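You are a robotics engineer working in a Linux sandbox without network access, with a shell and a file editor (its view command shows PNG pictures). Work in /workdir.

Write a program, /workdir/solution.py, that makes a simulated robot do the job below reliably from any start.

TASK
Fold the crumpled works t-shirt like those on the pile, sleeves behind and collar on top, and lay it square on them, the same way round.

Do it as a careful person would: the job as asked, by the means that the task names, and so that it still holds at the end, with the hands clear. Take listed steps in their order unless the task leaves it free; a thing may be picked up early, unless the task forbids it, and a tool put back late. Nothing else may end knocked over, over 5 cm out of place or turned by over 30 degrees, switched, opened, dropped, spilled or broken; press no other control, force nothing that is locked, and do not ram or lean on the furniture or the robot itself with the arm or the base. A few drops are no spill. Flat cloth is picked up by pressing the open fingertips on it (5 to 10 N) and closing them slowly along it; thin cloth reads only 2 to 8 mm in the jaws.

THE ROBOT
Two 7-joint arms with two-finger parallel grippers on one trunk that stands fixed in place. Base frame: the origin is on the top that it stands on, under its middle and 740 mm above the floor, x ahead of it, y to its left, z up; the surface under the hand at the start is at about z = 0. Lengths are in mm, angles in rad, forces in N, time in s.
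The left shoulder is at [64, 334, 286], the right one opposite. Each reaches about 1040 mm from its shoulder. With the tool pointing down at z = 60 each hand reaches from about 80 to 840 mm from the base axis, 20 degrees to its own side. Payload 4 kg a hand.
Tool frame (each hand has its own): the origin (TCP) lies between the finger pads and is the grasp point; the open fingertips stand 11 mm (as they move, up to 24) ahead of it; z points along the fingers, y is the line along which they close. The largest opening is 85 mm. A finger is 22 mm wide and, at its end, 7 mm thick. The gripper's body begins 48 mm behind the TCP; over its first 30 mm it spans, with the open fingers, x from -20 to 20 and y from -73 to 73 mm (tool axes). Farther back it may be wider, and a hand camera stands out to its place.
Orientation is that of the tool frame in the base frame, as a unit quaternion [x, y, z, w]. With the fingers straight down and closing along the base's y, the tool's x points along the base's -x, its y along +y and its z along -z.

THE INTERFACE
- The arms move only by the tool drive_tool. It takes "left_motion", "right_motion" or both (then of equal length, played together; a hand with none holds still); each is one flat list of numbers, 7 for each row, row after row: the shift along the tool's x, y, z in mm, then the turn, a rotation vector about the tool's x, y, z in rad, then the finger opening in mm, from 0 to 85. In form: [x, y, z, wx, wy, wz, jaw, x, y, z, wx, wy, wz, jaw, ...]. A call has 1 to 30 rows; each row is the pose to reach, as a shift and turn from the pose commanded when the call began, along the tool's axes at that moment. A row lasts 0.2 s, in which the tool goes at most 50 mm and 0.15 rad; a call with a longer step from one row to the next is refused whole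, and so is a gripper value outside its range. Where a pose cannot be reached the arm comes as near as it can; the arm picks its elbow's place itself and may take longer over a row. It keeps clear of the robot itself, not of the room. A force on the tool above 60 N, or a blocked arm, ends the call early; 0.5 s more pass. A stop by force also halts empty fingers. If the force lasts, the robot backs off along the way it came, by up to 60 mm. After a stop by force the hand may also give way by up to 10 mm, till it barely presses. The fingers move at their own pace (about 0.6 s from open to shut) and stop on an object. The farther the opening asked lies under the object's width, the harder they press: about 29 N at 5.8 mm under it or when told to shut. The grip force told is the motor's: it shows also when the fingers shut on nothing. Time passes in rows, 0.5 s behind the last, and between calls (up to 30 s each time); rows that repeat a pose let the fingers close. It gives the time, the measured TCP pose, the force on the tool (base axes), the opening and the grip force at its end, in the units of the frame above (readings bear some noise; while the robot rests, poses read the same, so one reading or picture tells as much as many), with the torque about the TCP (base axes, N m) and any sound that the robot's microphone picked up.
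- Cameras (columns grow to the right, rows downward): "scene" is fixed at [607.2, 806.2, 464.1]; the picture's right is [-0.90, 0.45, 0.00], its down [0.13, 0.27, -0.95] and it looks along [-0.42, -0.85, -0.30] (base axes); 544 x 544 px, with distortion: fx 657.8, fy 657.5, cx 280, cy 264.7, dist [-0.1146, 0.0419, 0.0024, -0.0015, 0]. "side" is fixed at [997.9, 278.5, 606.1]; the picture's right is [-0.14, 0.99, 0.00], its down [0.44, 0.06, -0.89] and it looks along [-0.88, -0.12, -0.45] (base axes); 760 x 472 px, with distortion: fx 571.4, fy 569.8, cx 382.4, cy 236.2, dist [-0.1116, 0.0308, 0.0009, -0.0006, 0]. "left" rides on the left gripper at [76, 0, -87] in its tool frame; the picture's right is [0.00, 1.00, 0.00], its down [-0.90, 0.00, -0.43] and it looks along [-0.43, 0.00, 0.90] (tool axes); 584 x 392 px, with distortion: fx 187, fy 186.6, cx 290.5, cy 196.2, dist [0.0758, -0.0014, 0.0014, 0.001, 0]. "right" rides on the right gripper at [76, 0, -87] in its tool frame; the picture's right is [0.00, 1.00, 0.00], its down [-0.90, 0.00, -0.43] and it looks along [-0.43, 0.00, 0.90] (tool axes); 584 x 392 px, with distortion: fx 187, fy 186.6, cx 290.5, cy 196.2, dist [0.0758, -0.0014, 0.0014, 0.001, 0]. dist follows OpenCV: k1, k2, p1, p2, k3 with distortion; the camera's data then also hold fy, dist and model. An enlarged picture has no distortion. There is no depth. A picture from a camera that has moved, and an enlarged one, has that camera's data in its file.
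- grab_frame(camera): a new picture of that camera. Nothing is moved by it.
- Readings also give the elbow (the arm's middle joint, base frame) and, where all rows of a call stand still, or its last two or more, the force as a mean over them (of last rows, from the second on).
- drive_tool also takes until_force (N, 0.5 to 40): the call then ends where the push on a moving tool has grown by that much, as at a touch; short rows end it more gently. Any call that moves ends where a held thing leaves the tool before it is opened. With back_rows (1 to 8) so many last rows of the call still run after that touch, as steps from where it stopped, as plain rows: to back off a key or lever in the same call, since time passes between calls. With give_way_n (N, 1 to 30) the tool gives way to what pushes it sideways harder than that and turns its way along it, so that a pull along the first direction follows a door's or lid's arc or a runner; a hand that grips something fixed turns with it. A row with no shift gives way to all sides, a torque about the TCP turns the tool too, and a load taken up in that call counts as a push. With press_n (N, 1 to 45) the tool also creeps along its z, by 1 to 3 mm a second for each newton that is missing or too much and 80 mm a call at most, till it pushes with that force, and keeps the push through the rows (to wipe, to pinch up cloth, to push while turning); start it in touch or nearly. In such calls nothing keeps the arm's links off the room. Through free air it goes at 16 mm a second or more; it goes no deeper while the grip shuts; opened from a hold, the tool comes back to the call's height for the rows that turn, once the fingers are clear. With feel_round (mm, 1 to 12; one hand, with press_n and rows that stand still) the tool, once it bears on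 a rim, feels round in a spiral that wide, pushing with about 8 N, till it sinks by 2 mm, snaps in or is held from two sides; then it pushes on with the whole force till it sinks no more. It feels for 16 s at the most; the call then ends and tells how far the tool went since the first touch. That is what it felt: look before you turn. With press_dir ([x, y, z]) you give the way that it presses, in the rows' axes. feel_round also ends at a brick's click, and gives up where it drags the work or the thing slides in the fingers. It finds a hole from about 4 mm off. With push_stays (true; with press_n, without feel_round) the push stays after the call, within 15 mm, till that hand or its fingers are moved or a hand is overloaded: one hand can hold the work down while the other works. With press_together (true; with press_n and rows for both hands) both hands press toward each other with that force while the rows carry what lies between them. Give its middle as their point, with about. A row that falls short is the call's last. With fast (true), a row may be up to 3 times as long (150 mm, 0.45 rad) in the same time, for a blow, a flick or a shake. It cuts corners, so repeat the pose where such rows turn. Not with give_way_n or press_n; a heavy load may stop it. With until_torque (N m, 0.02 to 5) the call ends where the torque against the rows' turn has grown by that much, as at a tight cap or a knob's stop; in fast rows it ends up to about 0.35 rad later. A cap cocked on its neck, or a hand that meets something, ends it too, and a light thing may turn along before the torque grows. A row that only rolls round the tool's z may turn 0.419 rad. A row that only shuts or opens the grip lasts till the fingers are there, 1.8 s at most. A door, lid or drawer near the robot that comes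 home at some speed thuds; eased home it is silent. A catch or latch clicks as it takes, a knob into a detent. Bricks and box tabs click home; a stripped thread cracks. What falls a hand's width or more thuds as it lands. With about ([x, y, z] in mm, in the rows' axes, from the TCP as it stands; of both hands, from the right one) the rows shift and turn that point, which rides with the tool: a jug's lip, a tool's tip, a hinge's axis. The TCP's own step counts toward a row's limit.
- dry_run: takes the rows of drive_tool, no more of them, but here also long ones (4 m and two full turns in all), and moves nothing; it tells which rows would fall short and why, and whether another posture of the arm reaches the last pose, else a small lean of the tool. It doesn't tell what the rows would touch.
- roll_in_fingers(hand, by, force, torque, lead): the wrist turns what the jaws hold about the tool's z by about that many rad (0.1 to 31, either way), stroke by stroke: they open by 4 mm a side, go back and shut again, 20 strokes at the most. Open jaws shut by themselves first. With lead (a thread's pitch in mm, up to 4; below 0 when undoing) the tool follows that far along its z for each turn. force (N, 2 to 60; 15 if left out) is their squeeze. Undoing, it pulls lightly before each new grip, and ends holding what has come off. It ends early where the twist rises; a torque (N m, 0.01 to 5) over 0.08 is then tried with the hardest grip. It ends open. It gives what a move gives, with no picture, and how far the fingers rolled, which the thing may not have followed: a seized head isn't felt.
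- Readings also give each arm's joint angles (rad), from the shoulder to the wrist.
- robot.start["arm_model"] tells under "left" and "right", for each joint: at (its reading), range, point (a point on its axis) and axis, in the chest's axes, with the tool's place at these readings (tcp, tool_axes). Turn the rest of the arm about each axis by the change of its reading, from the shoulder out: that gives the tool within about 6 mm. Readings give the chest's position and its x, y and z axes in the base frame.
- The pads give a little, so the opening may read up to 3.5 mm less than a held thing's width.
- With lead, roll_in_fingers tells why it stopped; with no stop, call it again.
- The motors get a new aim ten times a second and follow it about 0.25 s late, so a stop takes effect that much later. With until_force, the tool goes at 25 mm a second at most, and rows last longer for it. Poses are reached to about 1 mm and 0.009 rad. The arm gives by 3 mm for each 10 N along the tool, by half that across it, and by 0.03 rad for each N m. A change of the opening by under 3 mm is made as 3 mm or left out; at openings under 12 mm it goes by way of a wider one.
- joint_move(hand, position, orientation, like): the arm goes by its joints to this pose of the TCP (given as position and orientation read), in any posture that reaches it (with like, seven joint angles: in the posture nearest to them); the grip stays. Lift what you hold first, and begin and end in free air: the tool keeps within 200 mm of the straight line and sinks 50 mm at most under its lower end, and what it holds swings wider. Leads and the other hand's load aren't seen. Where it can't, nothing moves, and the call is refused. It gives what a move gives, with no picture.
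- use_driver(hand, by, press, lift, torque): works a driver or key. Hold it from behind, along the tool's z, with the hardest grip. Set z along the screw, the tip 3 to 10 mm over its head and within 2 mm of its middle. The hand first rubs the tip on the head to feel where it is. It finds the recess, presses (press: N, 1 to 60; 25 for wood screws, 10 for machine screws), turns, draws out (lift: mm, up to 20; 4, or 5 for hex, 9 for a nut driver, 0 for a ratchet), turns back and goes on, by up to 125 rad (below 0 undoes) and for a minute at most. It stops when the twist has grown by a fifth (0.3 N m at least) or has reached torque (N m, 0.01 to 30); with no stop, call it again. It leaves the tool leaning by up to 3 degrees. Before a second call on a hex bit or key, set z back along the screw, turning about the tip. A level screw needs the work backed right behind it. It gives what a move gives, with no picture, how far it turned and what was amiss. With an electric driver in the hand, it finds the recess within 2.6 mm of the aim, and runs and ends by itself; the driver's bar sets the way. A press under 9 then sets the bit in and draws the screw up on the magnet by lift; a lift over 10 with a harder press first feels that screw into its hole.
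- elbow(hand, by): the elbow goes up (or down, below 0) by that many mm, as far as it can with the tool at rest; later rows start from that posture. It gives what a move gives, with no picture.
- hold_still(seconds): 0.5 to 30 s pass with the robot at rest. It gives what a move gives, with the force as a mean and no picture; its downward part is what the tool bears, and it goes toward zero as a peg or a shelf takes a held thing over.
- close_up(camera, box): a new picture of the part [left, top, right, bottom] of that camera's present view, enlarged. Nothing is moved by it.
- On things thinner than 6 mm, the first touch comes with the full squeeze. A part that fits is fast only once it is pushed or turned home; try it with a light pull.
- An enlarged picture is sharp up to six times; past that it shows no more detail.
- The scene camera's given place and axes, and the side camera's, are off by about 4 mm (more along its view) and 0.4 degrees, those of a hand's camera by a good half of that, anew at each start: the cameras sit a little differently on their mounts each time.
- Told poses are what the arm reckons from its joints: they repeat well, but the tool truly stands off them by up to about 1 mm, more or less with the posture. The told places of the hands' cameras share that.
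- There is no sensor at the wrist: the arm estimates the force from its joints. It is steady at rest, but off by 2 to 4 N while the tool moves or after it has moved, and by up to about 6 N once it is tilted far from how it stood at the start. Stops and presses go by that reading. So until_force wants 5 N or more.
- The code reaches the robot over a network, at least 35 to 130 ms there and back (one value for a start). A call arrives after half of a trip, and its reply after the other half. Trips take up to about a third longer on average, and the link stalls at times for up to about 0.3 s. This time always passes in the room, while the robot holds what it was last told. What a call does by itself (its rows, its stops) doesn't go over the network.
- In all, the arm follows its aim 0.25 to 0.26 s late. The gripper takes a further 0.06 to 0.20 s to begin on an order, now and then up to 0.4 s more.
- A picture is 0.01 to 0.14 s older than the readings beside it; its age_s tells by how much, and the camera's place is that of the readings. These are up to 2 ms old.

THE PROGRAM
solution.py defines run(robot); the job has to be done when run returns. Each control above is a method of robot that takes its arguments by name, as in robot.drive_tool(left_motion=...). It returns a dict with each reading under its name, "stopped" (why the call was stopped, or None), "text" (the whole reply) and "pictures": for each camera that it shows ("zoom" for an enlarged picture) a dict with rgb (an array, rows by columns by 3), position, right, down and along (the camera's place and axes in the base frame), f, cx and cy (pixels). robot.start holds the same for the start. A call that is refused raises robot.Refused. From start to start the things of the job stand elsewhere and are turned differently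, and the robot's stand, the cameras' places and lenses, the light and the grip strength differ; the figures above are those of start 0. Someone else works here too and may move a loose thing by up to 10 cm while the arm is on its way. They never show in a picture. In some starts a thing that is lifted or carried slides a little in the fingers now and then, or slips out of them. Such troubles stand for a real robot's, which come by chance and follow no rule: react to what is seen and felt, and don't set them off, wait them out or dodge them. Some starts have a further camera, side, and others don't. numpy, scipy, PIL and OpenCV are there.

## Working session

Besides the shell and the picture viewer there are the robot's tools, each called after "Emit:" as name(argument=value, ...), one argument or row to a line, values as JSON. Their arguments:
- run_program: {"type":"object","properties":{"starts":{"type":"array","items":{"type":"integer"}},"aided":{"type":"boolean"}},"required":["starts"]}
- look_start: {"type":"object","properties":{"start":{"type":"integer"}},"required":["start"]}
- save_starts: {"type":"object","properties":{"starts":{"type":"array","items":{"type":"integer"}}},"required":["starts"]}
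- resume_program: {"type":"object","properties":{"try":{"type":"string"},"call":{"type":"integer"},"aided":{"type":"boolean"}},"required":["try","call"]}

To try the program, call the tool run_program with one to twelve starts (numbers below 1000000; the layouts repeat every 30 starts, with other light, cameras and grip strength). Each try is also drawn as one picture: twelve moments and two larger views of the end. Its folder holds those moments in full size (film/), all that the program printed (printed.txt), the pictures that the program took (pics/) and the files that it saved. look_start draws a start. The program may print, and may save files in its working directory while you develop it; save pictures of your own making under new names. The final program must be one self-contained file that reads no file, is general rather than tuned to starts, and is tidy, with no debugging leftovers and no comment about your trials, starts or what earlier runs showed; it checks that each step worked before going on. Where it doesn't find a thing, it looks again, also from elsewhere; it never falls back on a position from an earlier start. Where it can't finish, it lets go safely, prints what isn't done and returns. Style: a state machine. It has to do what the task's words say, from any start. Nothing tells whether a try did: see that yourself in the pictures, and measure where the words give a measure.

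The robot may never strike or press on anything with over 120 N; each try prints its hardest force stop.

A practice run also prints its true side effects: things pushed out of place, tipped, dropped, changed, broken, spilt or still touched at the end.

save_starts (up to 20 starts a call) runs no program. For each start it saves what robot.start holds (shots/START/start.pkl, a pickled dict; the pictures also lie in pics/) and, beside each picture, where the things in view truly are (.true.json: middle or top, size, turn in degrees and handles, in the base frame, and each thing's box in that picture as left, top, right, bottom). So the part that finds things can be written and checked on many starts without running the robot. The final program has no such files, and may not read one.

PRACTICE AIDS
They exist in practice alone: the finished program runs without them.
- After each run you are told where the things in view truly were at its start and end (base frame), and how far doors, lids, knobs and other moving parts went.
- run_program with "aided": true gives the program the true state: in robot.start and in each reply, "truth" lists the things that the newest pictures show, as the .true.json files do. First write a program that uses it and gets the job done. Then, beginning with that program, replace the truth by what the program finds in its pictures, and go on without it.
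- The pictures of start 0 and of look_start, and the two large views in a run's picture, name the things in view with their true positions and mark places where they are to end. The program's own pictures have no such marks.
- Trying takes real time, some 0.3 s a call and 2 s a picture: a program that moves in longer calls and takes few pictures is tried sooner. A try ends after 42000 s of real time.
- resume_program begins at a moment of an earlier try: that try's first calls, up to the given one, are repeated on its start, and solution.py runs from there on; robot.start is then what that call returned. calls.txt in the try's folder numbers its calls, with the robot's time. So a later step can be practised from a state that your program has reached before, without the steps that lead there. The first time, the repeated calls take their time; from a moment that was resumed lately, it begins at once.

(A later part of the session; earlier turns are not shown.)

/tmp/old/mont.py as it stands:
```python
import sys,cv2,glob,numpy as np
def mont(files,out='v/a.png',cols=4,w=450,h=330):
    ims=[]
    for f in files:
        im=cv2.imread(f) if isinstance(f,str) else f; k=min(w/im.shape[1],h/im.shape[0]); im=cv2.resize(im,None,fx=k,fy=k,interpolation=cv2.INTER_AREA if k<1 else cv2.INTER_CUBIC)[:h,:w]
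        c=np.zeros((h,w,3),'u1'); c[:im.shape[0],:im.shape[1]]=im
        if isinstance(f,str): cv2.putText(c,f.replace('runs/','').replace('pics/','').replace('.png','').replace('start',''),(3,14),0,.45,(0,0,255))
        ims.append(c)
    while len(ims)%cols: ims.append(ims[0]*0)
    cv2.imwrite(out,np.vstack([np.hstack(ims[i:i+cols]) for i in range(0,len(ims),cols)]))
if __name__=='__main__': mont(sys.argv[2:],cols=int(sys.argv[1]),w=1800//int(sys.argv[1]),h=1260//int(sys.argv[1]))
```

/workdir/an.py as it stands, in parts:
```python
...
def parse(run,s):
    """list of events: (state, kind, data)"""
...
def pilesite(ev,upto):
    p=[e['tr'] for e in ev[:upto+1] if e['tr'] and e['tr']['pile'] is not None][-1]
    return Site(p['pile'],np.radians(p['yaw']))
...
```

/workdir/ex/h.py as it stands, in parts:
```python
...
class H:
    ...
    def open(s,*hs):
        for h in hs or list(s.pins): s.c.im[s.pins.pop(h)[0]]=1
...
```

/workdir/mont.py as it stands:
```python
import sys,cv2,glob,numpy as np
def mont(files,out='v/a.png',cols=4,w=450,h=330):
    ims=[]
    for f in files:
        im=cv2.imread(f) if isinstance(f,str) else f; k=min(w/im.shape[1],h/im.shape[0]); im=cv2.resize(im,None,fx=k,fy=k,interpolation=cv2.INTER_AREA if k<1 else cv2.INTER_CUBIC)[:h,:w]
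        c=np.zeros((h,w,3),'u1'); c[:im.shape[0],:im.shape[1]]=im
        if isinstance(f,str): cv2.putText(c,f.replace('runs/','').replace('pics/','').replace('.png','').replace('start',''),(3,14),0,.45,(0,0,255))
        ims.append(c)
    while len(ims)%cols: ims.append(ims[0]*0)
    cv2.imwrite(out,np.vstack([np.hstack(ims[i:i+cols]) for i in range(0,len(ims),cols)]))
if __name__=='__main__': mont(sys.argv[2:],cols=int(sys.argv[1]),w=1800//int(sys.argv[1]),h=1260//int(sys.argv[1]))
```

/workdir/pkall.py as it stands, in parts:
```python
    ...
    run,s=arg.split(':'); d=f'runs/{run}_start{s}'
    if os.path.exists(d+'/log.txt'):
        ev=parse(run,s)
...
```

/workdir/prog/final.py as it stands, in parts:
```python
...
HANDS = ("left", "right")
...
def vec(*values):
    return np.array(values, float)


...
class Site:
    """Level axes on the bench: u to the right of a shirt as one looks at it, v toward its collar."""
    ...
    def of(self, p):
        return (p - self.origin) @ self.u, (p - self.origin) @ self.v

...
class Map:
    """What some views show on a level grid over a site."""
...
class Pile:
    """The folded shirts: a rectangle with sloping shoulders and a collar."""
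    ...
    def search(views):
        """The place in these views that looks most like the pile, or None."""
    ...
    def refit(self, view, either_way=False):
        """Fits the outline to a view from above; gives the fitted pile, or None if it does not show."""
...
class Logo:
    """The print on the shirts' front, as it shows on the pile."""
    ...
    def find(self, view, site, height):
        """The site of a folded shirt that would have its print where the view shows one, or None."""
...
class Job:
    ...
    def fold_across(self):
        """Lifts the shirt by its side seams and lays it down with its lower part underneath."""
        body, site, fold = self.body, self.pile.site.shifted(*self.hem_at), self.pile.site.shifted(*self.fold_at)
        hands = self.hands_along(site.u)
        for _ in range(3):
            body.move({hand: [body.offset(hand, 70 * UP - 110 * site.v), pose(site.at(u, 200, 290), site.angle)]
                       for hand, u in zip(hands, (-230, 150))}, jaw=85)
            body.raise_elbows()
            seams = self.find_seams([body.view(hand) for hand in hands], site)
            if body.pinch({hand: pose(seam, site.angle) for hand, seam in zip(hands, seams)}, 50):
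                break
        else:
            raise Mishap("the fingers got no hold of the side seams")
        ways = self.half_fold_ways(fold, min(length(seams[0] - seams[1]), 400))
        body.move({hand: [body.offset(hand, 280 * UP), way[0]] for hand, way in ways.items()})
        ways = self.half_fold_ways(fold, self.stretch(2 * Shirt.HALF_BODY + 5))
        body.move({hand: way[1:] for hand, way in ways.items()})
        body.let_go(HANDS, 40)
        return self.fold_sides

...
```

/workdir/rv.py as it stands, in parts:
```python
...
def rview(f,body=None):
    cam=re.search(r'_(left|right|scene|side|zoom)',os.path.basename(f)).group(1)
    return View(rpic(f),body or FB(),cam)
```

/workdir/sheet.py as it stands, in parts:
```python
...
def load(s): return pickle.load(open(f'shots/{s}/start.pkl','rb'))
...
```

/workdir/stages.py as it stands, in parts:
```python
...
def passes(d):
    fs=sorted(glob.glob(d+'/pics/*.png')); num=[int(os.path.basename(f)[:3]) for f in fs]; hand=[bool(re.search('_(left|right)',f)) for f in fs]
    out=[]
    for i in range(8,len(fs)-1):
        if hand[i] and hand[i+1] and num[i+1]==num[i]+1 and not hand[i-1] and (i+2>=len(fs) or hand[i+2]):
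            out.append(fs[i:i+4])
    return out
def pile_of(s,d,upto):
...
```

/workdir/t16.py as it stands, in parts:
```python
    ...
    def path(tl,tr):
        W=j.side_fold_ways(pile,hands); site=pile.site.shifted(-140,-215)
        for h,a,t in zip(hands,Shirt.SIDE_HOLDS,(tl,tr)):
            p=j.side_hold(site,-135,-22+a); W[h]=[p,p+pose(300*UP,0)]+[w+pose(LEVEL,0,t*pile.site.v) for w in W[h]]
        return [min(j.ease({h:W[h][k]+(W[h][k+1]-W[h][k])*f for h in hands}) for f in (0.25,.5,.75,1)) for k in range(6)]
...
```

```bash
cd /workdir && sed -n 345,540p prog/final.py; sed -n 590,700p prog/final.py
```

```text
        return np.where(r2 < 6, column, -9).astype("f4"), np.where(r2 < 6, row, -9).astype("f4"), depth

    def inside(self, points):
        """How far points lie inside the field of view."""
        column, row, depth = self.project(points)
        rows, columns = self.free.shape
        return np.minimum.reduce([column, columns - column, row, rows - row]) * depth / self.picture["f"]

    def read(self, points):
        """The colours at a grid of points, and which of them are in sight."""
        column, row, depth = self.project(points)
        free = cv2.remap(self.free, column, row, cv2.INTER_NEAREST, borderValue=0)
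        return cv2.remap(self.rgb, column, row, cv2.INTER_LINEAR, borderMode=cv2.BORDER_REPLICATE), free > depth


def is_blue(rgb):
    red, green, blue = np.moveaxis(rgb, -1, 0)
    return ((blue - red) / (blue + red + 12) > 0.17) & (blue > 1.08 * green)


class Map:
    """What some views show on a level grid over a site."""

    def __init__(self, views, site, u_range, v_range, pitch=2.0, height=6.0):
        self.site, self.pitch = site, pitch
        self.u, self.v = np.meshgrid(*(np.arange(low, high + 1.0, pitch) for low, high in (u_range, v_range)))
        self.points = site.at(self.u, self.v, height(site.at(self.u, self.v)) if callable(height) else height)
        colours, seen = map(np.array, zip(*(view.read(self.points) for view in views)))
        count = np.maximum(seen.sum(0), 1)
        self.seen = seen.any(0)
        self.rgb = (colours * seen[..., None]).sum(0) / count[..., None]
        self.blue = ndimage.binary_opening((is_blue(colours) & seen).sum(0) > 0.6 * count)
        self.cloth = ndimage.binary_fill_holes(ndimage.binary_closing(self.blue, iterations=2) | self.blue)
        self.bare = self.seen & ~self.cloth

    def largest(self, mask, least_area=0.0):
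        labels, count = ndimage.label(mask)
        areas = np.bincount(labels.ravel())[1:] * self.pitch ** 2
        if count == 0 or areas.max() < least_area:
            return None
        return labels == 1 + np.argmax(areas)

    def creases(self, mask):
        """How much darker than their surroundings the darkest lines within the mask are."""
        brightness = np.log(self.rgb[..., 2] + 8)
        return np.percentile((cv2.GaussianBlur(brightness, (0, 0), 6) - cv2.GaussianBlur(brightness, (0, 0), 1.2))[mask], 99)

    def outmost(self, mask, way):
        """The middle of the mask's end in that direction, and the way from there into the cloth."""
        points = self.points[mask]
        reach = points @ way
        end = points[reach > reach.max() - 5].mean(0)
        return at_height(end, 0), unit(at_height(points[length(points - end) < 55].mean(0) - end - way, 0))


class Pile:
    """The folded shirts: a rectangle with sloping shoulders and a collar."""

    def __init__(self, site, width=280.0, long=362.0, top=38.0):
        self.site, self.width, self.long, self.top = site, width, long, top

    def outside(self, points):
        """How far points lie outside the pile's rectangle; below 0 inside it."""
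        u, v = self.site.of(points)
        u, v = np.abs(u) - self.width / 2, np.abs(v) - self.long / 2
        return np.hypot(np.maximum(u, 0), np.maximum(v, 0)) + np.minimum(np.maximum(u, v), 0)

    def off_sight(self, eye, points):
        """How far the lines of sight through these points pass from the pile."""
        rays = (points - eye) / np.maximum(eye[2] - points[..., 2:], 1)
        return np.minimum(*(self.outside(eye + rays * (eye[2] - z)) for z in (0, self.top)))

    def shifted(self, u, v):
        return Pile(self.site.shifted(u, v), self.width, self.long, self.top)

    def surface(self, points):
        """The height of cloth that is draped over the pile."""
        return 6 + self.top * np.clip(1 - self.outside(points) / 50, 0, 1)

    def outline(self):
        u, v = self.width / 2, self.long / 2
        half = [(u, -v), (u, v - 35), (0.52 * u, v), (0.3 * u, v - 14)]
        return self.site.at(*np.array(half + [(-a, b) for a, b in half[::-1]]).T)

    def rim(self, offset):
        """Evenly spaced points all round the outline, that far outside it."""
        corners = self.outline()
        return np.vstack([np.linspace(a, b, int(length(b - a) / 10) + 2)[1:-1] + offset * np.cross(unit(b - a), UP)
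                          for a, b in zip(corners, np.roll(corners, -1, axis=0))])

    @staticmethod
    def search(views):
        """The place in these views that looks most like the pile, or None."""
        chart = Map(views, Site(LEVEL, 0.0), (-700, 1100), (-1000, 1000), 8.0, 30.0)
        evidence = chart.cloth.astype("f4") - chart.bare
        u, v = np.meshgrid(*[np.arange(-256, 257, 8.0)] * 2)
        best = (0.72, None)
        for angle in np.arange(0, PI, PI / 24):
            outside = Pile(Site(LEVEL, angle)).outside(np.dstack([u, v, 0 * u]))
            inner, ring = (outside < -8) & (outside > -50), (outside > 14) & (outside < 45)
            scores = cv2.filter2D(evidence, -1, (inner / inner.sum() - ring / ring.sum()).astype("f4") / 2, borderType=cv2.BORDER_CONSTANT)
            if scores.max() > best[0]:
                best = (scores.max(), Pile(Site(chart.points.reshape(-1, 3)[scores.argmax()], angle)))
        return best[1]

    def refit(self, view, either_way=False):
        """Fits the outline to a view from above; gives the fitted pile, or None if it does not show."""
        chart = Map([view], self.site, (-300, 300), (-330, 330), 2.0, self.top - 6)
        evidence = cv2.GaussianBlur(chart.cloth.astype("f4") - chart.bare, (0, 0), 1.5)

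        def shaped(values):
            return Pile(self.site.shifted(values[0], values[1], values[2] / 200), *values[3:], self.top)

        def score(values):
            u, v = self.site.of(np.stack([shaped(values).rim(offset) for offset in (-9, -1)]))
            inner, outer = ndimage.map_coordinates(evidence, [(v + 330) / 2, (u + 300) / 2], order=1).mean(1)
            return (inner - outer) / 2

        blob = chart.largest(ndimage.binary_opening(chart.cloth & (self.outside(chart.points) < 60), iterations=8), 50000)
        if blob is None:
            return None
        (u, v), sides, degrees = cv2.minAreaRect(np.c_[chart.u[blob], chart.v[blob]].astype("f4"))
        rough, fits = vec(u, v, 50 * wrap(4 * np.radians(degrees)), self.width, self.long), []
        for half_turns in range(1 + either_way):
            values = rough + (0, 0, 200 * PI * half_turns, 0, 0)
            for size in (6, 6, 3, 3, 1.5, 1.5, 0.7):
                for change in size * np.eye(5):
                    values = max((values, values + change, values - change), key=score)
            fits.append(values)
        values = max(fits, key=score)
        if score(values) > 0.45:
            return shaped(values)
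        return shaped(rough) if not either_way and np.abs(sorted(sides) - rough[3:]).max() < 80 else None


class Logo:
    """The print on the shirts' front, as it shows on the pile."""

    U_RANGE, V_RANGE, SEARCH = vec(-110, 110), vec(-80, 50), vec(-60, 60)

    def __init__(self, view, pile):
        self.pattern = Map([view], pile.site, self.U_RANGE, self.V_RANGE, height=pile.top).rgb[..., 0].astype("f4")

    def find(self, view, site, height):
        """The site of a folded shirt that would have its print where the view shows one, or None."""
        best = (0.5, None)
        for angle in np.arange(-0.24, 0.25, 0.02):
            chart = Map([view], site.shifted(0, 0, angle), self.U_RANGE + self.SEARCH, self.V_RANGE + self.SEARCH, height=height)
            scores = cv2.matchTemplate(chart.rgb[..., 0].astype("f4"), self.pattern, cv2.TM_CCOEFF_NORMED)
            if scores.max() > best[0]:
                v, u = self.SEARCH[0] + chart.pitch * vec(*np.unravel_index(scores.argmax(), scores.shape))
                best = (scores.max(), chart.site.shifted(u, v))
        return best[1]


class Bench:
    """The bench's front edge and its back panel with the trunking on it, which run along the pile's u axis."""

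    PANEL_HEIGHT = 490.0
    PANEL_PROFILE = (220, 270, 350, 400), (28, 56, 56, 28)   # heights, and how far it stands before the back edge there

    def __init__(self, view, pile):
        self.site = pile.site
        chart = Map([view], self.site, (-200, 200), (-700, 900), 6.0, 0.0)
        tint = np.log((chart.rgb[..., :1] + 4) / (chart.rgb[..., 1:] + 4))
        bare = chart.seen & ~ndimage.binary_dilation(chart.cloth, iterations=3)
        usual = np.median(tint[bare & (np.abs(chart.v - pile.long / 2) < 150)], axis=0)
        strange = (bare & (length(tint - usual) > 0.1)).sum(1) > 0.6 * bare.sum(1) - ~chart.seen.any(1)
        v = chart.v[:, 0]
        self.front = max(v[strange & (v < -pile.long / 2)], default=v[0]) + 3
        self.back = min(v[strange & (v > pile.long / 2 + 60)], default=v[-1]) - 3

    def inside(self, points):
        v = self.site.of(points)[1]
        return np.minimum(v - self.front, self.back - 30 - v)

    def before_panel(self, points):
        """The room between the panel and a hand that hangs cloth from these points."""
        return self.back - max(self.PANEL_PROFILE[1]) - self.site.of(points)[1]

    def off_panel(self, points):
        """The distance from points to the panel."""
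        z = points[..., 2]
        return np.maximum(self.back - np.interp(z, *self.PANEL_PROFILE) - self.site.of(points)[1], z - self.PANEL_HEIGHT)


class Shirt:
    """The measures of the t-shirt, in mm."""

    HALF_BODY = 225.0
    DIAGONAL = 740.0          # between the pinches at a sleeve's tip and at the opposite corner of the hem
    SPAN = 690.0              # between the pinches at the tips of both sleeves
    HEM_DROP = 495.0          # how far the hem hangs under the held sleeves
    PIT_TO_FOLD = 94.0        # from an armpit to the cross fold
    TOP_TO_FOLD = 191.0       # from the line between the sleeves' tips to the cross fold
    COLLAR_DROP = 371.0       # how far the collar hangs under the held cross fold
        """The distance from points on the bench to the robot's feet."""
        return np.min([length((points - centre)[..., :2]) - radius for centre, radius in self.fixtures], axis=0)

    def clear(self, points):
        """The distance from points on the bench to its edges and to the robot's feet."""
        return np.minimum(self.bench.inside(points), self.off_feet(points))

    def room(self, points):
        """The distance from points on the bench to the nearest edge or thing."""
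        return np.minimum(self.clear(points), self.pile.outside(points))

    def lane(self, pile, shift):
        """How far a pile that slides by that shift passes from the robot's feet."""
        return min(pile.outside(np.linspace(centre, centre - shift, 8)).min() - radius for centre, radius in self.fixtures)

    def reach(self, hand, points):
        """How far points lie inside the region in which that hand can pinch upright."""
        own, other_one = (length((points - self.arms[h].shoulder)[..., :2]) for h in (hand, other(hand)))
        return np.minimum.reduce([own - 245, 770 - own, 3 * (other_one - 105)])

    def ease(self, poses):
        """The least margin of these poses of the hands: of reach, and from the robot, the bench and its back panel."""
        margins, links = [], []
        for hand, wish in poses.items():
            axes, elbow, _, strain = self.arms[hand].stance(wish)
            starts, ends = self.arms[hand].links(wish[:3], axes, elbow)
            links.append((starts[:, None], ends[:, None]))
            margins += [np.min(gap(*links[-1], *Body.MAST) - Arm.RADII[:, None] - Body.MAST_RADII),
                        np.min(self.bench.off_panel(np.linspace(starts, ends, 5)) - Arm.RADII), 100 - 3000 * strain,
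                        np.min(ends[2:6, 2] - Arm.RADII[2:6]), 300 * (2.9 - abs(wrap(wish[3] - self.arms[hand].outward(wish))))]
        if len(links) == 2:
            margins.append(np.min(gap(*links[0], links[1][0][:, 0], links[1][1][:, 0]) - Arm.RADII[:, None] - Arm.RADII))
        return min(margins)

    def ease_of(self, ways):
        """The least margin at the stops of these ways and halfway between them."""
        fine = [way + [(first + second) / 2 for first, second in zip(way, way[1:])] for way in ways.values()]
        return min(self.ease(dict(zip(ways, poses))) for poses in zip(*fine))

    def easiest(self, hand, poses, enough):
        """The first of these poses that has enough margin beside the other arm as it stands, or else the best."""
        return max(poses, key=lambda wish: min(self.ease({hand: wish, other(hand): self.body.pose(other(hand))}), enough))

    def headroom(self, hand, points):
        """The margin of that hand when it holds something up at these points."""
        distance, nearest = length((points - self.arms[hand].shoulder)[..., :2]), np.interp(points[..., 2], [300, 500, 800], [150, 290, 400])
        return np.minimum.reduce([distance - nearest, 800 - distance, self.bench.before_panel(points) - 40, points[..., 0] - 150])

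    def best_spot(self, margins, angles=(0.0,)):
        """The spot ahead of the robot, and the direction there, whose least margin is greatest."""
        points = Site(LEVEL, 0.0).at(*np.mgrid[200:601:10, -400:401:10].reshape(2, -1))
        merits = np.array([np.min(margins(points, heading(angle)), axis=0) for angle in angles])
        i, j = np.unravel_index(np.argmax(merits), merits.shape)
        return points[j], heading(angles[i])

    def waiting(self, hand):
        """A pose out on the hand's own side."""
        poses = [pose(at_height(self.arms[hand].shoulder + distance * heading(SIDE[hand] * angle), 330), 0.0)
                 for distance, angle in ((390, 0.35), (390, 0.1), (350, -0.15), (310, -0.5))]
        return max(poses, key=lambda wish: min(self.ease({hand: wish}), 50))

    def raised(self, hand, height):
        """The hand's present pose, lifted to that height if it is lower."""
        return self.body.offset(hand, max(0, height - self.body.tip(hand)[2]) * UP)

    def hands_along(self, way):
        """The hands in their order along that direction."""
        return sorted(HANDS, key=lambda hand: self.arms[hand].shoulder @ way)

    def upright(self, hand, tip, closing, tilt=LEVEL):
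        """A pose whose fingers close along the given direction."""
        return pose(tip, self.arms[hand].easier_yaw(tip, bearing(closing) + PI / 2), tilt)

    def facing(self, hand, tip, way, tilt=LEVEL):
        """A pose with the camera that way, as nearly as the wrist allows."""
        out = self.arms[hand].outward(tip)
        return pose(tip, out + np.clip(wrap(bearing(way) - out), -1.7, 1.7), tilt)

    def dangling(self, hand, tip):
        """A pose that holds the shirt up, turned so that its bulk leads when it is trailed toward the hand's own side."""
        out = self.arms[hand].outward(tip)
        return pose(tip, out + np.clip(wrap(SIDE[hand] * PI / 2 + self.twist - out), -2.4, 2.4))

    def at_rim(self, hand, tip, outward):
        """A pose for a pinch at the cloth's rim: with the camera outward, unless something stands there."""
        poses = [self.facing(hand, tip, outward)]
        for tilt, angle in ((0, 0.7), (0.3, 0.7), (0.3, 1.4), (0.5, 1.4)):
            for way in map(heading, bearing(outward) + vec(angle, -angle)):
                poses.append(self.facing(hand, tip, way, -tilt * way))
        return self.easiest(hand, poses, 25)

    def overhead(self, hand, centre, wide_way, height=440.0):
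        """A pose from which the hand's camera sees the bench round a point."""
        wish = self.upright(hand, at_height(centre, height), wide_way)
        for _ in range(3):
            axes = self.arms[hand].stance(wish)[0]
            eye, sight = wish[:3] + axes @ (76, 0, -111), axes @ (-0.09, 0, 1)
            wish[:2] += 0.6 * (centre - eye + sight * eye[2] / sight[2])[:2]
        return wish

    def nearest_hand(self, point):
        return max((hand for hand in HANDS if hand not in self.body.holding), key=lambda hand: self.reach(hand, point))

    def fixed_views(self):
        return [self.body.view(camera) for camera in self.cameras]

    def show_place(self):
        """The fixed camera that best sees a shirt held out by both hands, and the site at which to hold it."""
        def margins(points, way):
            across, sight = np.cross(UP, way), view.place - points
            marks = [points + v * across + z * UP for v, z in ((-230, 70), (230, 70), (0, 300))]
```

View /workdir/v/a.png

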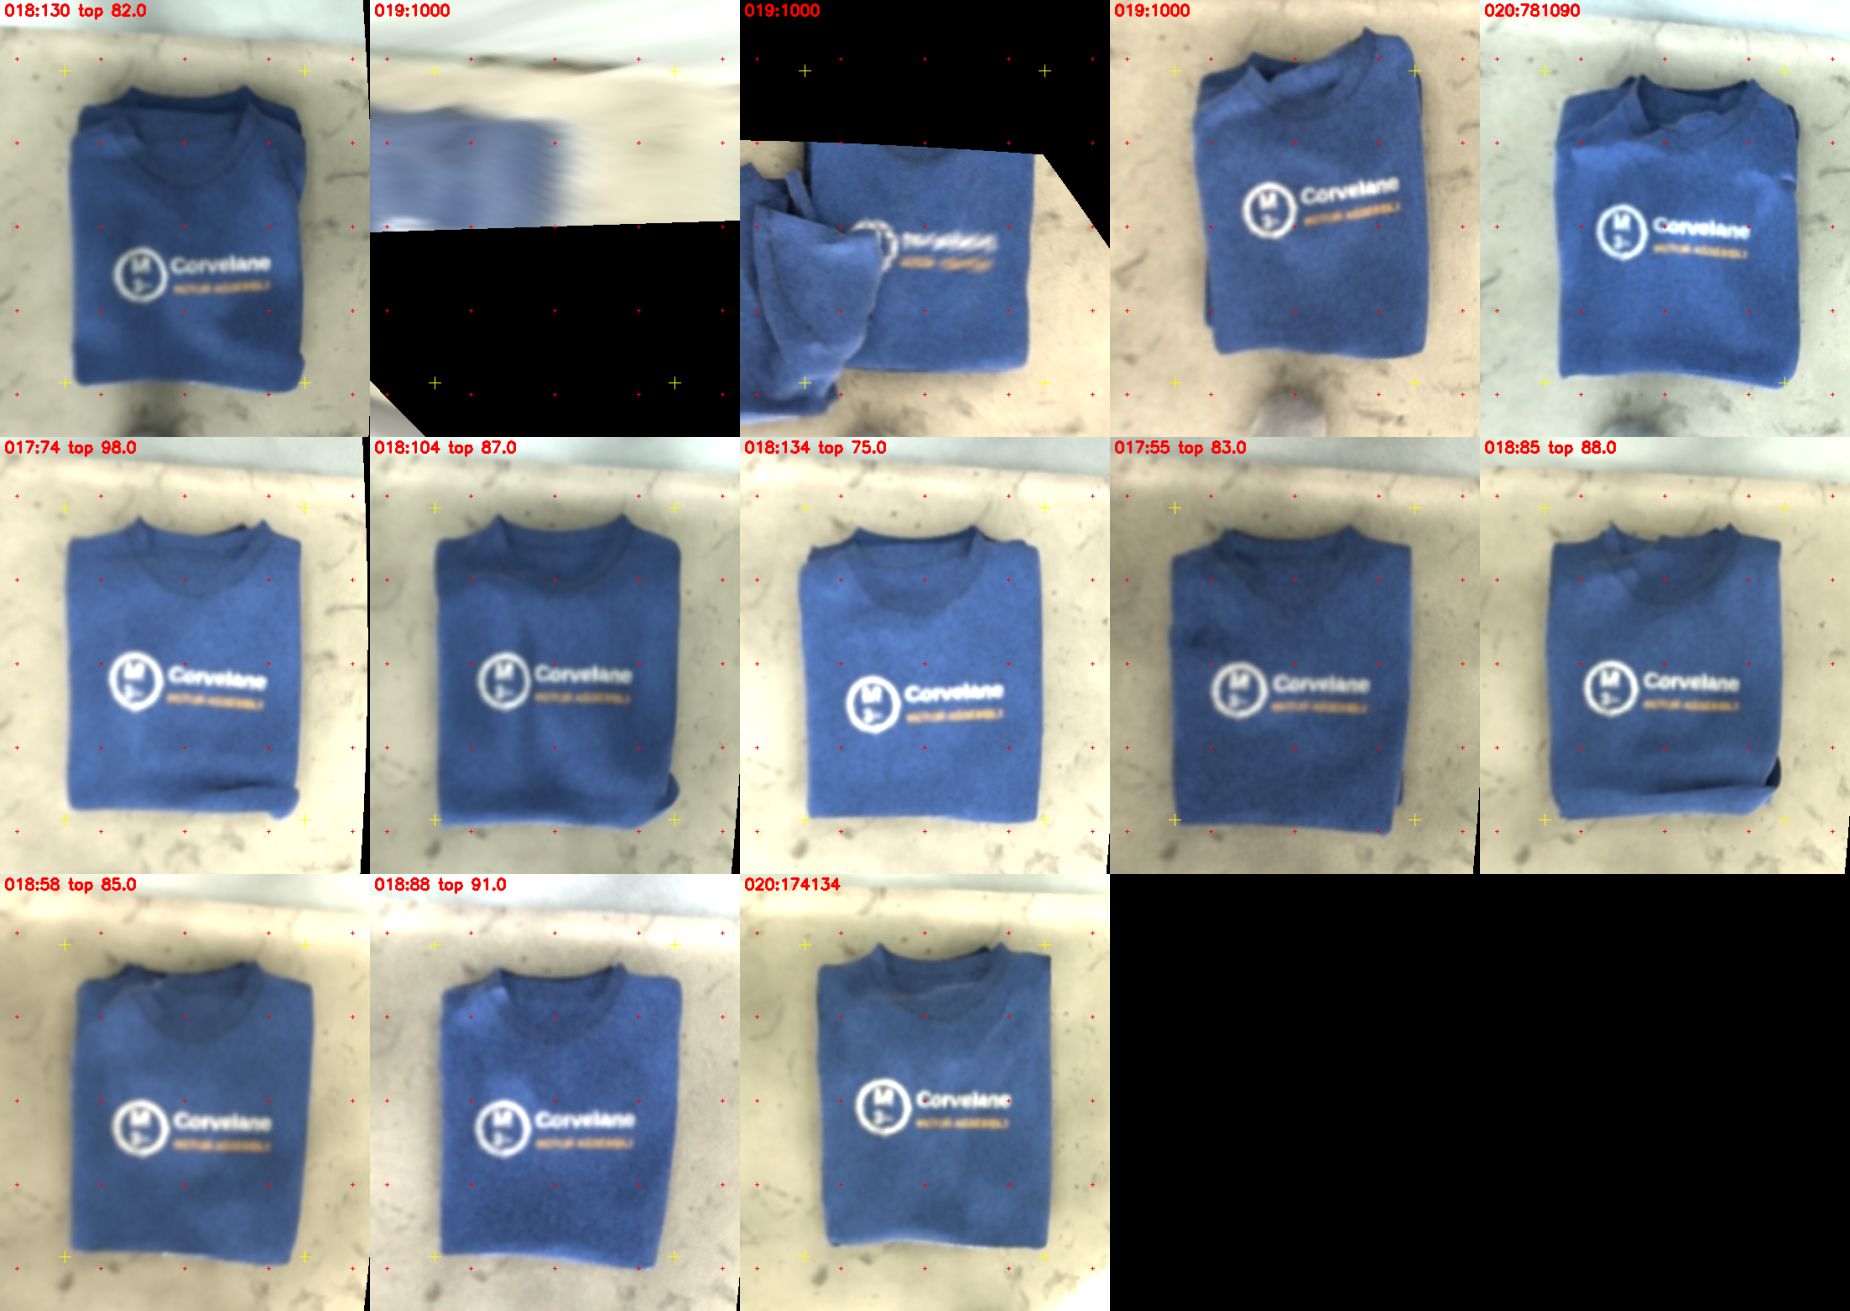

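```bash
cd /workdir && cat > allpk.py <<'E'
import sys,pickle; from stages import *
out=[]
for d in sorted(glob.glob('runs/0[12][0-9]_start*')):
    run,s=os.path.basename(d).split('_start')
    if int(run)<13: continue
    fs=sorted(glob.glob(d+'/pics/*.png')); hands=[f for f in fs if re.search('_(left|right)',f) and not os.path.basename(f).startswith('000')]
    items=[]
    if os.path.exists(d+'/log.txt'):
        try: ev=parse(run,s)
        except Exception as e: print('skip',d,e); continue
        sv=[e for e in ev if e['state']=='survey' and e['cam'] in HANDS]
        if not sv: continue
        first=sv[-1]['f']
        for i,e in enumerate(ev):
            if e['state']=='inspect' and e['cam'] in HANDS:
                halved=[x['f'] for x in ev[:i] if x['state']=='fold_sides' and x['cam'] in HANDS][-1]
                items.append((e['f'],pilesite(ev,i),e['tr'],halved))
    else:
        if len(hands)<7: continue
        first=hands[5]
        for P in passes(d):
            if len(P)==4: items.append((P[3],pile_of(s,d,P[0])[0].site,None,P[2]))
    x,y,a=PILE[int(s)%30]
    if int(s)%30==26: x,y=459,285
    v0=rview(first); home=Pile(Site(vec(x,y,0),np.radians(a)),288,369,39).refit(v0)
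    if home is None: print('no home',d); continue
    logo=Logo(v0,home)
    for f,site,tr,halved in items:
        v=rview(f); mid=logo.find(v,site,67.)
        if mid is None: print('no logo',f); continue
        ch=Map([v],site,(-240,240),(-280,280),height=67.)
        u,vv=mid.of(ch.points)
        out.append(dict(name=f'{run}:{s}',f=f,halved=halved,site=(site.origin,site.angle),mid=(mid.origin,mid.angle),rgb=ch.rgb,cloth=ch.cloth,u=u,v=vv,top=tr and tr['top'],tr=tr,first=first,home=(home.site.origin,home.site.angle,home.width,home.long)))
pickle.dump(out,open('allpk.pkl','wb')); print(len(out))
E
time python3 allpk.py
cat > allpk2.py <<'E'
import pickle,cv2,numpy as np,sys
from mont import mont
D=pickle.load(open('allpk.pkl','rb'))
def dark(d,a=6,b=1.2):
    br=np.log(d['rgb'][...,2]+8); return cv2.GaussianBlur(br,(0,0),a)-cv2.GaussianBlur(br,(0,0),b)
for d in D:
    u,v=d['u'],d['v']; k=dark(d)
    plain=(np.abs(u)<108)&(v>-150)&(v<128)&~((v>-85)&(v<55))
    d['old']=np.percentile(k[plain],99)
    d['low']=np.percentile(np.abs(k)[(np.abs(u)<118)&(v>-155)&(v<-85)],99)
    d['up']=np.percentile(np.abs(k)[(np.abs(u)<118)&(v>55)&(v<128)&(np.hypot(u,(v-165)*0.95)>95)],99)
if __name__=='__main__':
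    key=sys.argv[1]; D.sort(key=lambda d:-max(d[x] for x in key.split(',')))
    ims=[]
    for d in D[int(sys.argv[2]):int(sys.argv[3])]:
        im=np.clip(d['rgb']*170/np.median(d['rgb'][100:180,80:160,2]),0,255).astype('u1')[::-1,:,::-1][30:-30,30:-30]; im=cv2.resize(im,None,fx=1.5,fy=1.5)
        cv2.putText(im,f"{d['name']} {d['top'] or ''}",(2,14),0,.5,(0,0,255),1); cv2.putText(im,"o%.2f l%.2f u%.2f"%(d['old'],d['low'],d['up']),(2,326),0,.55,(0,0,255),1); ims.append(im)
    mont(ims,cols=7,w=272,h=332)
E
python3 allpk2.py old,low,up 0 35
```

```text
no logo runs/019_start1000/pics/143_left.png
no logo runs/019_start24717/pics/110_left.png
no logo runs/019_start249983/pics/090_left.png
no logo runs/019_start249983/pics/151_right.png
no logo runs/019_start249983/pics/251_left.png
no home runs/019_start522500
no logo runs/020_start280432/pics/118_left.png
61
real	2m56.074s
user	2m53.425s
sys	0m2.089s
```

View /workdir/v/a.png

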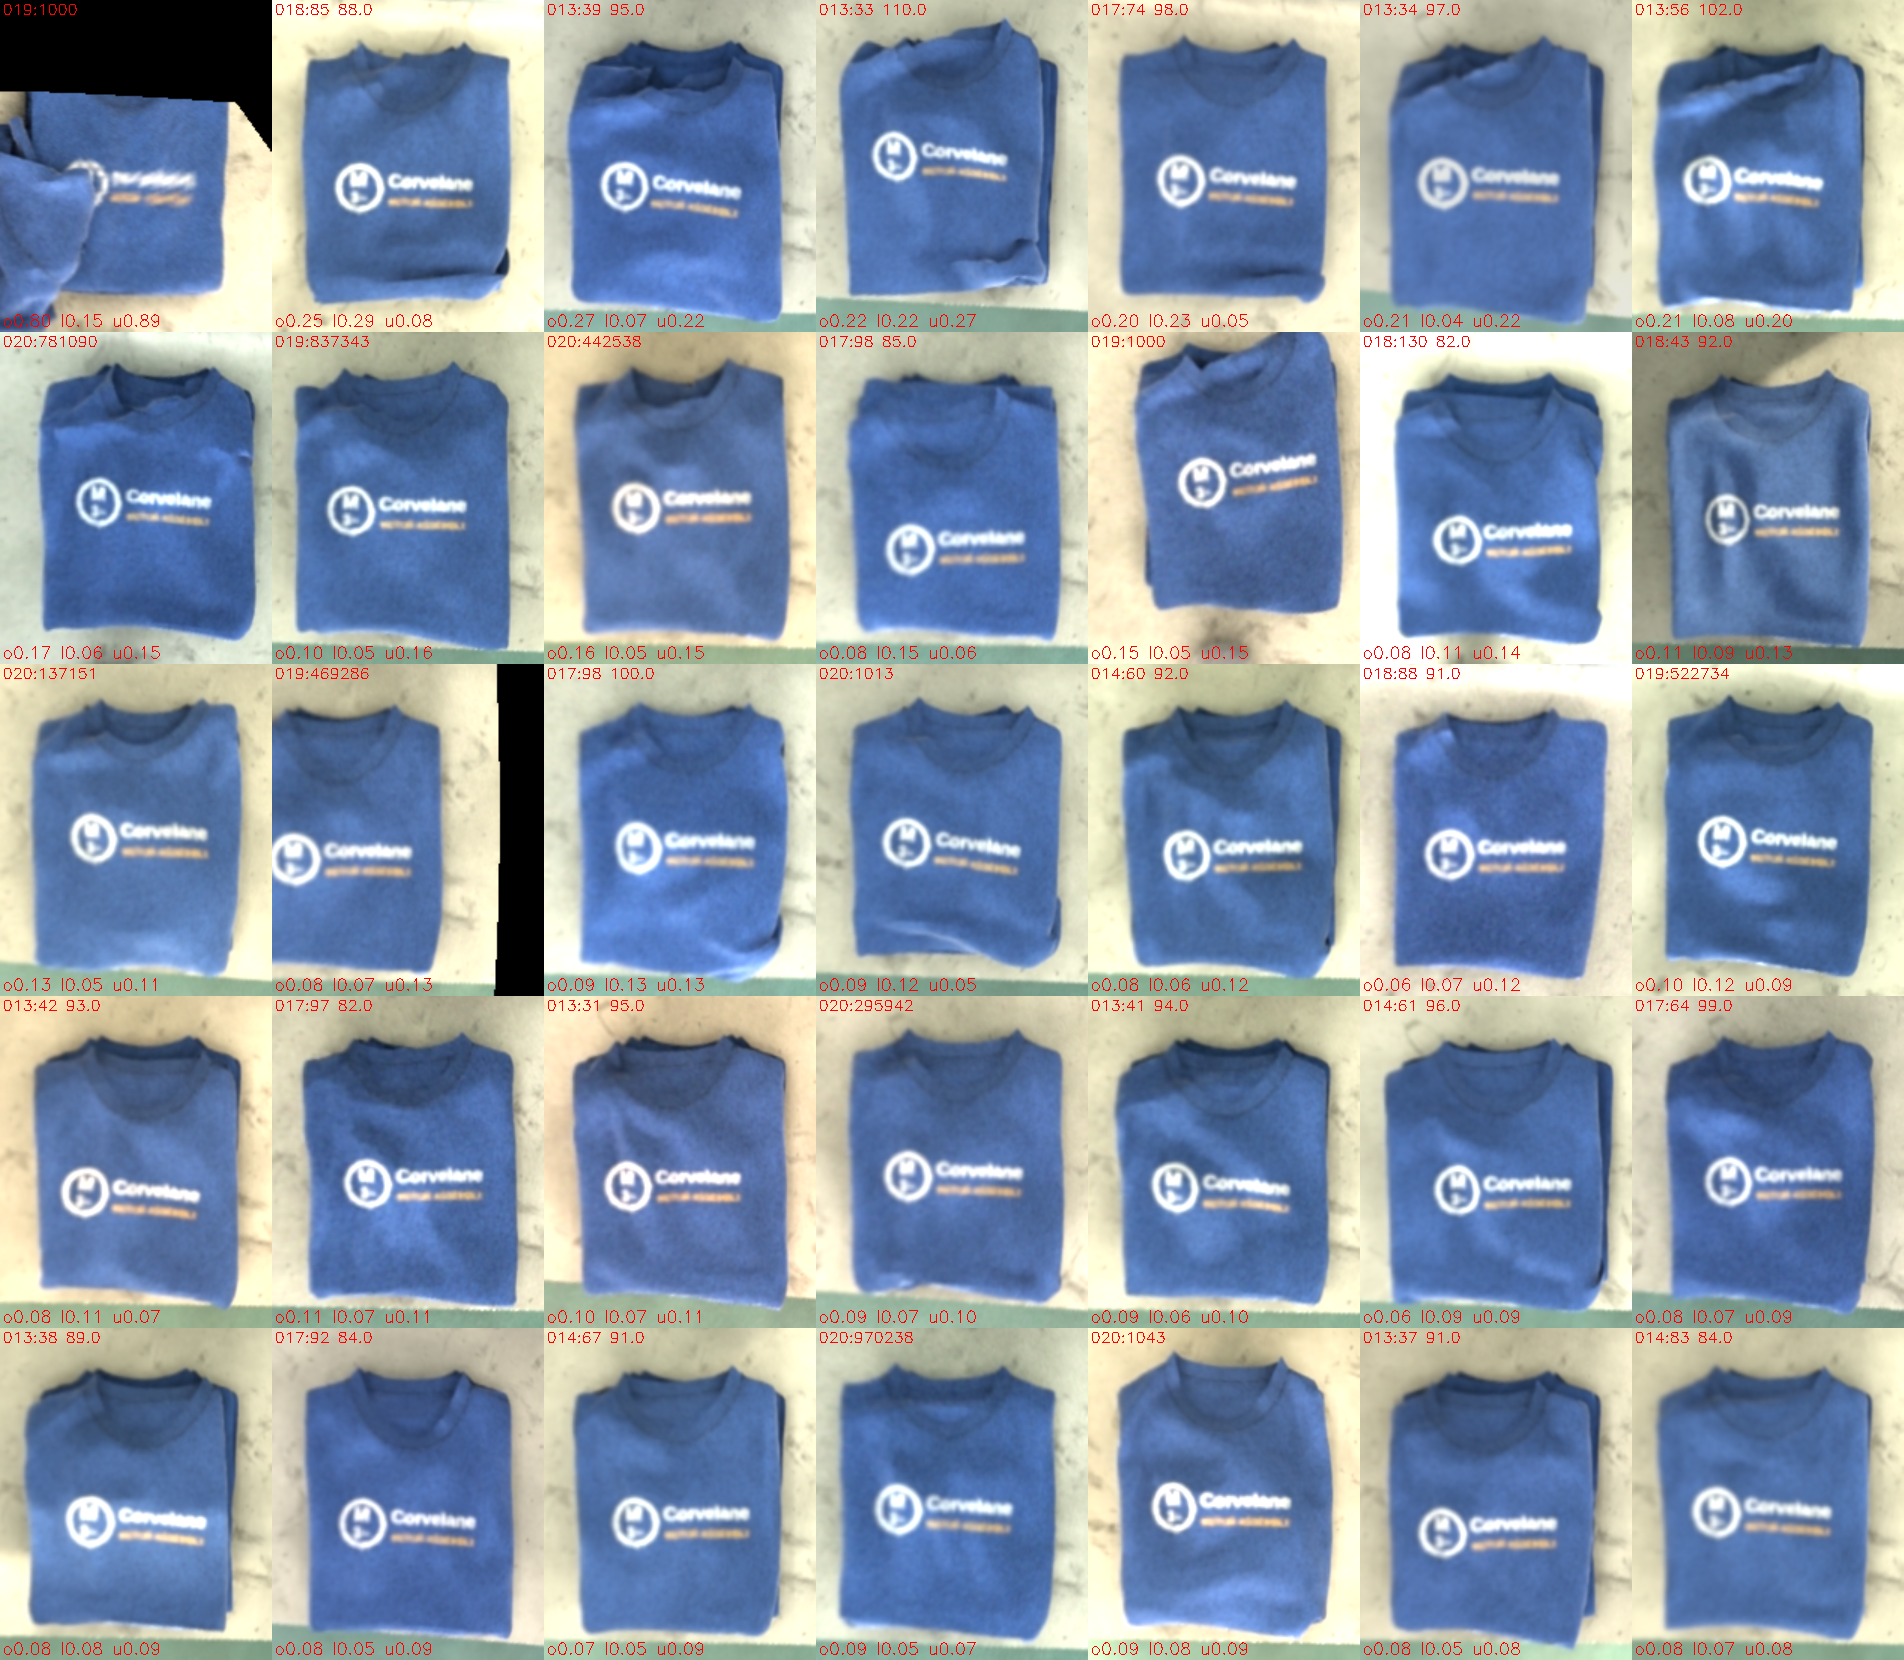

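```bash
cd /workdir && cat > allpk3.py <<'E'
from allpk2 import *
from scipy import ndimage
D=[d for d in D if d['old']<0.7]
bad={'018:85','013:39','013:33','017:74','013:34','013:56','020:781090','019:1000','020:1013'}
def lab(d): return 'B' if d['name'] in bad or d['name']=='017:98' and d['top']==100 else 'g' if d['name']=='020:137151' or d['name']=='020:442538' and d['old']>.12 else '.'
def show(title,fn):
    r=sorted(((fn(d),lab(d),d['name']) for d in D),reverse=True); print(title); print('  ',' '.join('%s%.3f%s'%(l,x,'('+n[4:]+')') for x,l,n in r[:20]), '| other B:',[(n,round(float(x),3)) for x,l,n in r[20:] if l=='B'])
def mask(d,low=-150,top=128,nu=55,nv=100,er=0,w=108):
    u,v=d['u'],d['v']; m=(np.abs(u)<w)&(v>low)&(v<top)&~((v>-85)&(v<55))&~((np.abs(u)<nu)&(v>nv))
    return m&ndimage.binary_erosion(d['cloth'],iterations=er) if er else m
show('old',lambda d:d['old'])
show('dark, no neck',lambda d:np.percentile(dark(d)[mask(d)],99))
show('abs, no neck, eroded',lambda d:np.percentile(np.abs(dark(d))[mask(d,er=9)],99))
show('abs, no neck, eroded, low 165',lambda d:np.percentile(np.abs(dark(d))[mask(d,low=-165,er=9)],99))
show('abs wide 8/2',lambda d:np.percentile(np.abs(dark(d,8,2))[mask(d,low=-165,er=10)],99))
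def grad(d,s=2):
    br=cv2.GaussianBlur(np.log(d['rgb'][...,2]+8),(0,0),s); return 10*np.hypot(*np.gradient(br))
show('grad',lambda d:np.percentile(grad(d)[mask(d,low=-165,er=7)],98))
show('grad no collar',lambda d:np.percentile(grad(d)[mask(d,low=-165,er=7,nu=70,nv=80)],98))
show('grad low only',lambda d:np.percentile(grad(d)[mask(d,low=-175,top=0,er=7,w=125)],98))
E
python3 allpk3.py
```

```text
old
   B0.274(39) B0.254(85) B0.218(33) B0.211(56) B0.205(34) B0.195(74) B0.171(781090) g0.160(442538) B0.150(1000) g0.130(137151) .0.113(43) .0.107(97) .0.103(837343) .0.100(522734) .0.098(31) B0.095(98) .0.090(41) .0.088(295942) .0.087(970238) .0.086(1043) | other B: [('020:1013', 0.086)]
dark, no neck
   B0.258(85) B0.222(39) B0.201(33) B0.201(34) B0.199(74) B0.193(56) B0.144(781090) B0.121(1000) .0.114(43) .0.109(97) .0.108(837343) .0.100(522734) .0.100(31) B0.095(98) g0.092(137151) .0.090(41) B0.087(1013) .0.087(1043) .0.086(130) .0.085(38) | other B: []
abs, no neck, eroded
   B0.258(85) B0.223(39) B0.207(34) B0.203(56) B0.199(74) B0.160(781090) B0.151(33) B0.131(1000) .0.124(837343) g0.122(442538) .0.120(43) .0.117(97) B0.115(98) B0.110(1013) .0.110(130) .0.110(522734) .0.107(31) g0.104(137151) .0.095(60) .0.095(41) | other B: []
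abs, no neck, eroded, low 165
   B0.256(85) B0.219(39) B0.203(34) B0.200(56) B0.198(74) B0.183(33) B0.153(781090) B0.130(98) B0.128(1000) .0.120(837343) g0.120(442538) .0.119(43) .0.116(97) .0.111(522734) .0.110(130) B0.110(1013) .0.107(31) .0.103(295942) g0.102(137151) .0.095(41) | other B: []
abs wide 8/2
   B0.260(85) B0.238(56) B0.236(39) B0.206(74) B0.202(34) B0.189(33) B0.166(781090) B0.150(1000) .0.144(43) B0.143(98) g0.132(442538) .0.132(97) .0.131(130) g0.129(137151) .0.129(837343) .0.127(522734) .0.124(88) .0.124(31) .0.123(295942) .0.117(104) | other B: [('020:1013', 0.11)]
grad
   B0.775(85) B0.705(56) B0.651(39) B0.580(33) B0.544(781090) B0.544(34) B0.526(74) .0.451(97) g0.448(137151) .0.428(31) B0.418(1000) .0.407(837343) .0.401(64) .0.399(522734) .0.381(42) B0.377(98) .0.374(60) .0.373(41) .0.372(43) .0.367(38) | other B: [('020:1013', 0.342)]
grad no collar
   B0.810(85) B0.608(33) B0.597(56) B0.551(74) B0.532(39) B0.462(34) .0.420(837343) .0.420(97) B0.416(781090) .0.410(64) B0.400(1000) .0.392(522734) g0.386(137151) .0.381(31) .0.378(43) B0.374(98) .0.364(38) .0.357(295942) .0.357(69) .0.353(42) | other B: [('020:1013', 0.344)]
grad low only
   B0.939(85) B0.646(33) B0.590(74) B0.440(98) .0.416(522734) B0.383(1013) .0.338(88) .0.334(295942) .0.323(44) B0.322(39) .0.317(130) .0.310(104) .0.310(1043) .0.298(61) .0.295(64) .0.292(43) .0.282(929755) B0.276(56) .0.275(69) .0.250(35) | other B: [('020:781090', 0.224), ('019:1000', 0.159), ('013:34', 0.146)]
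```

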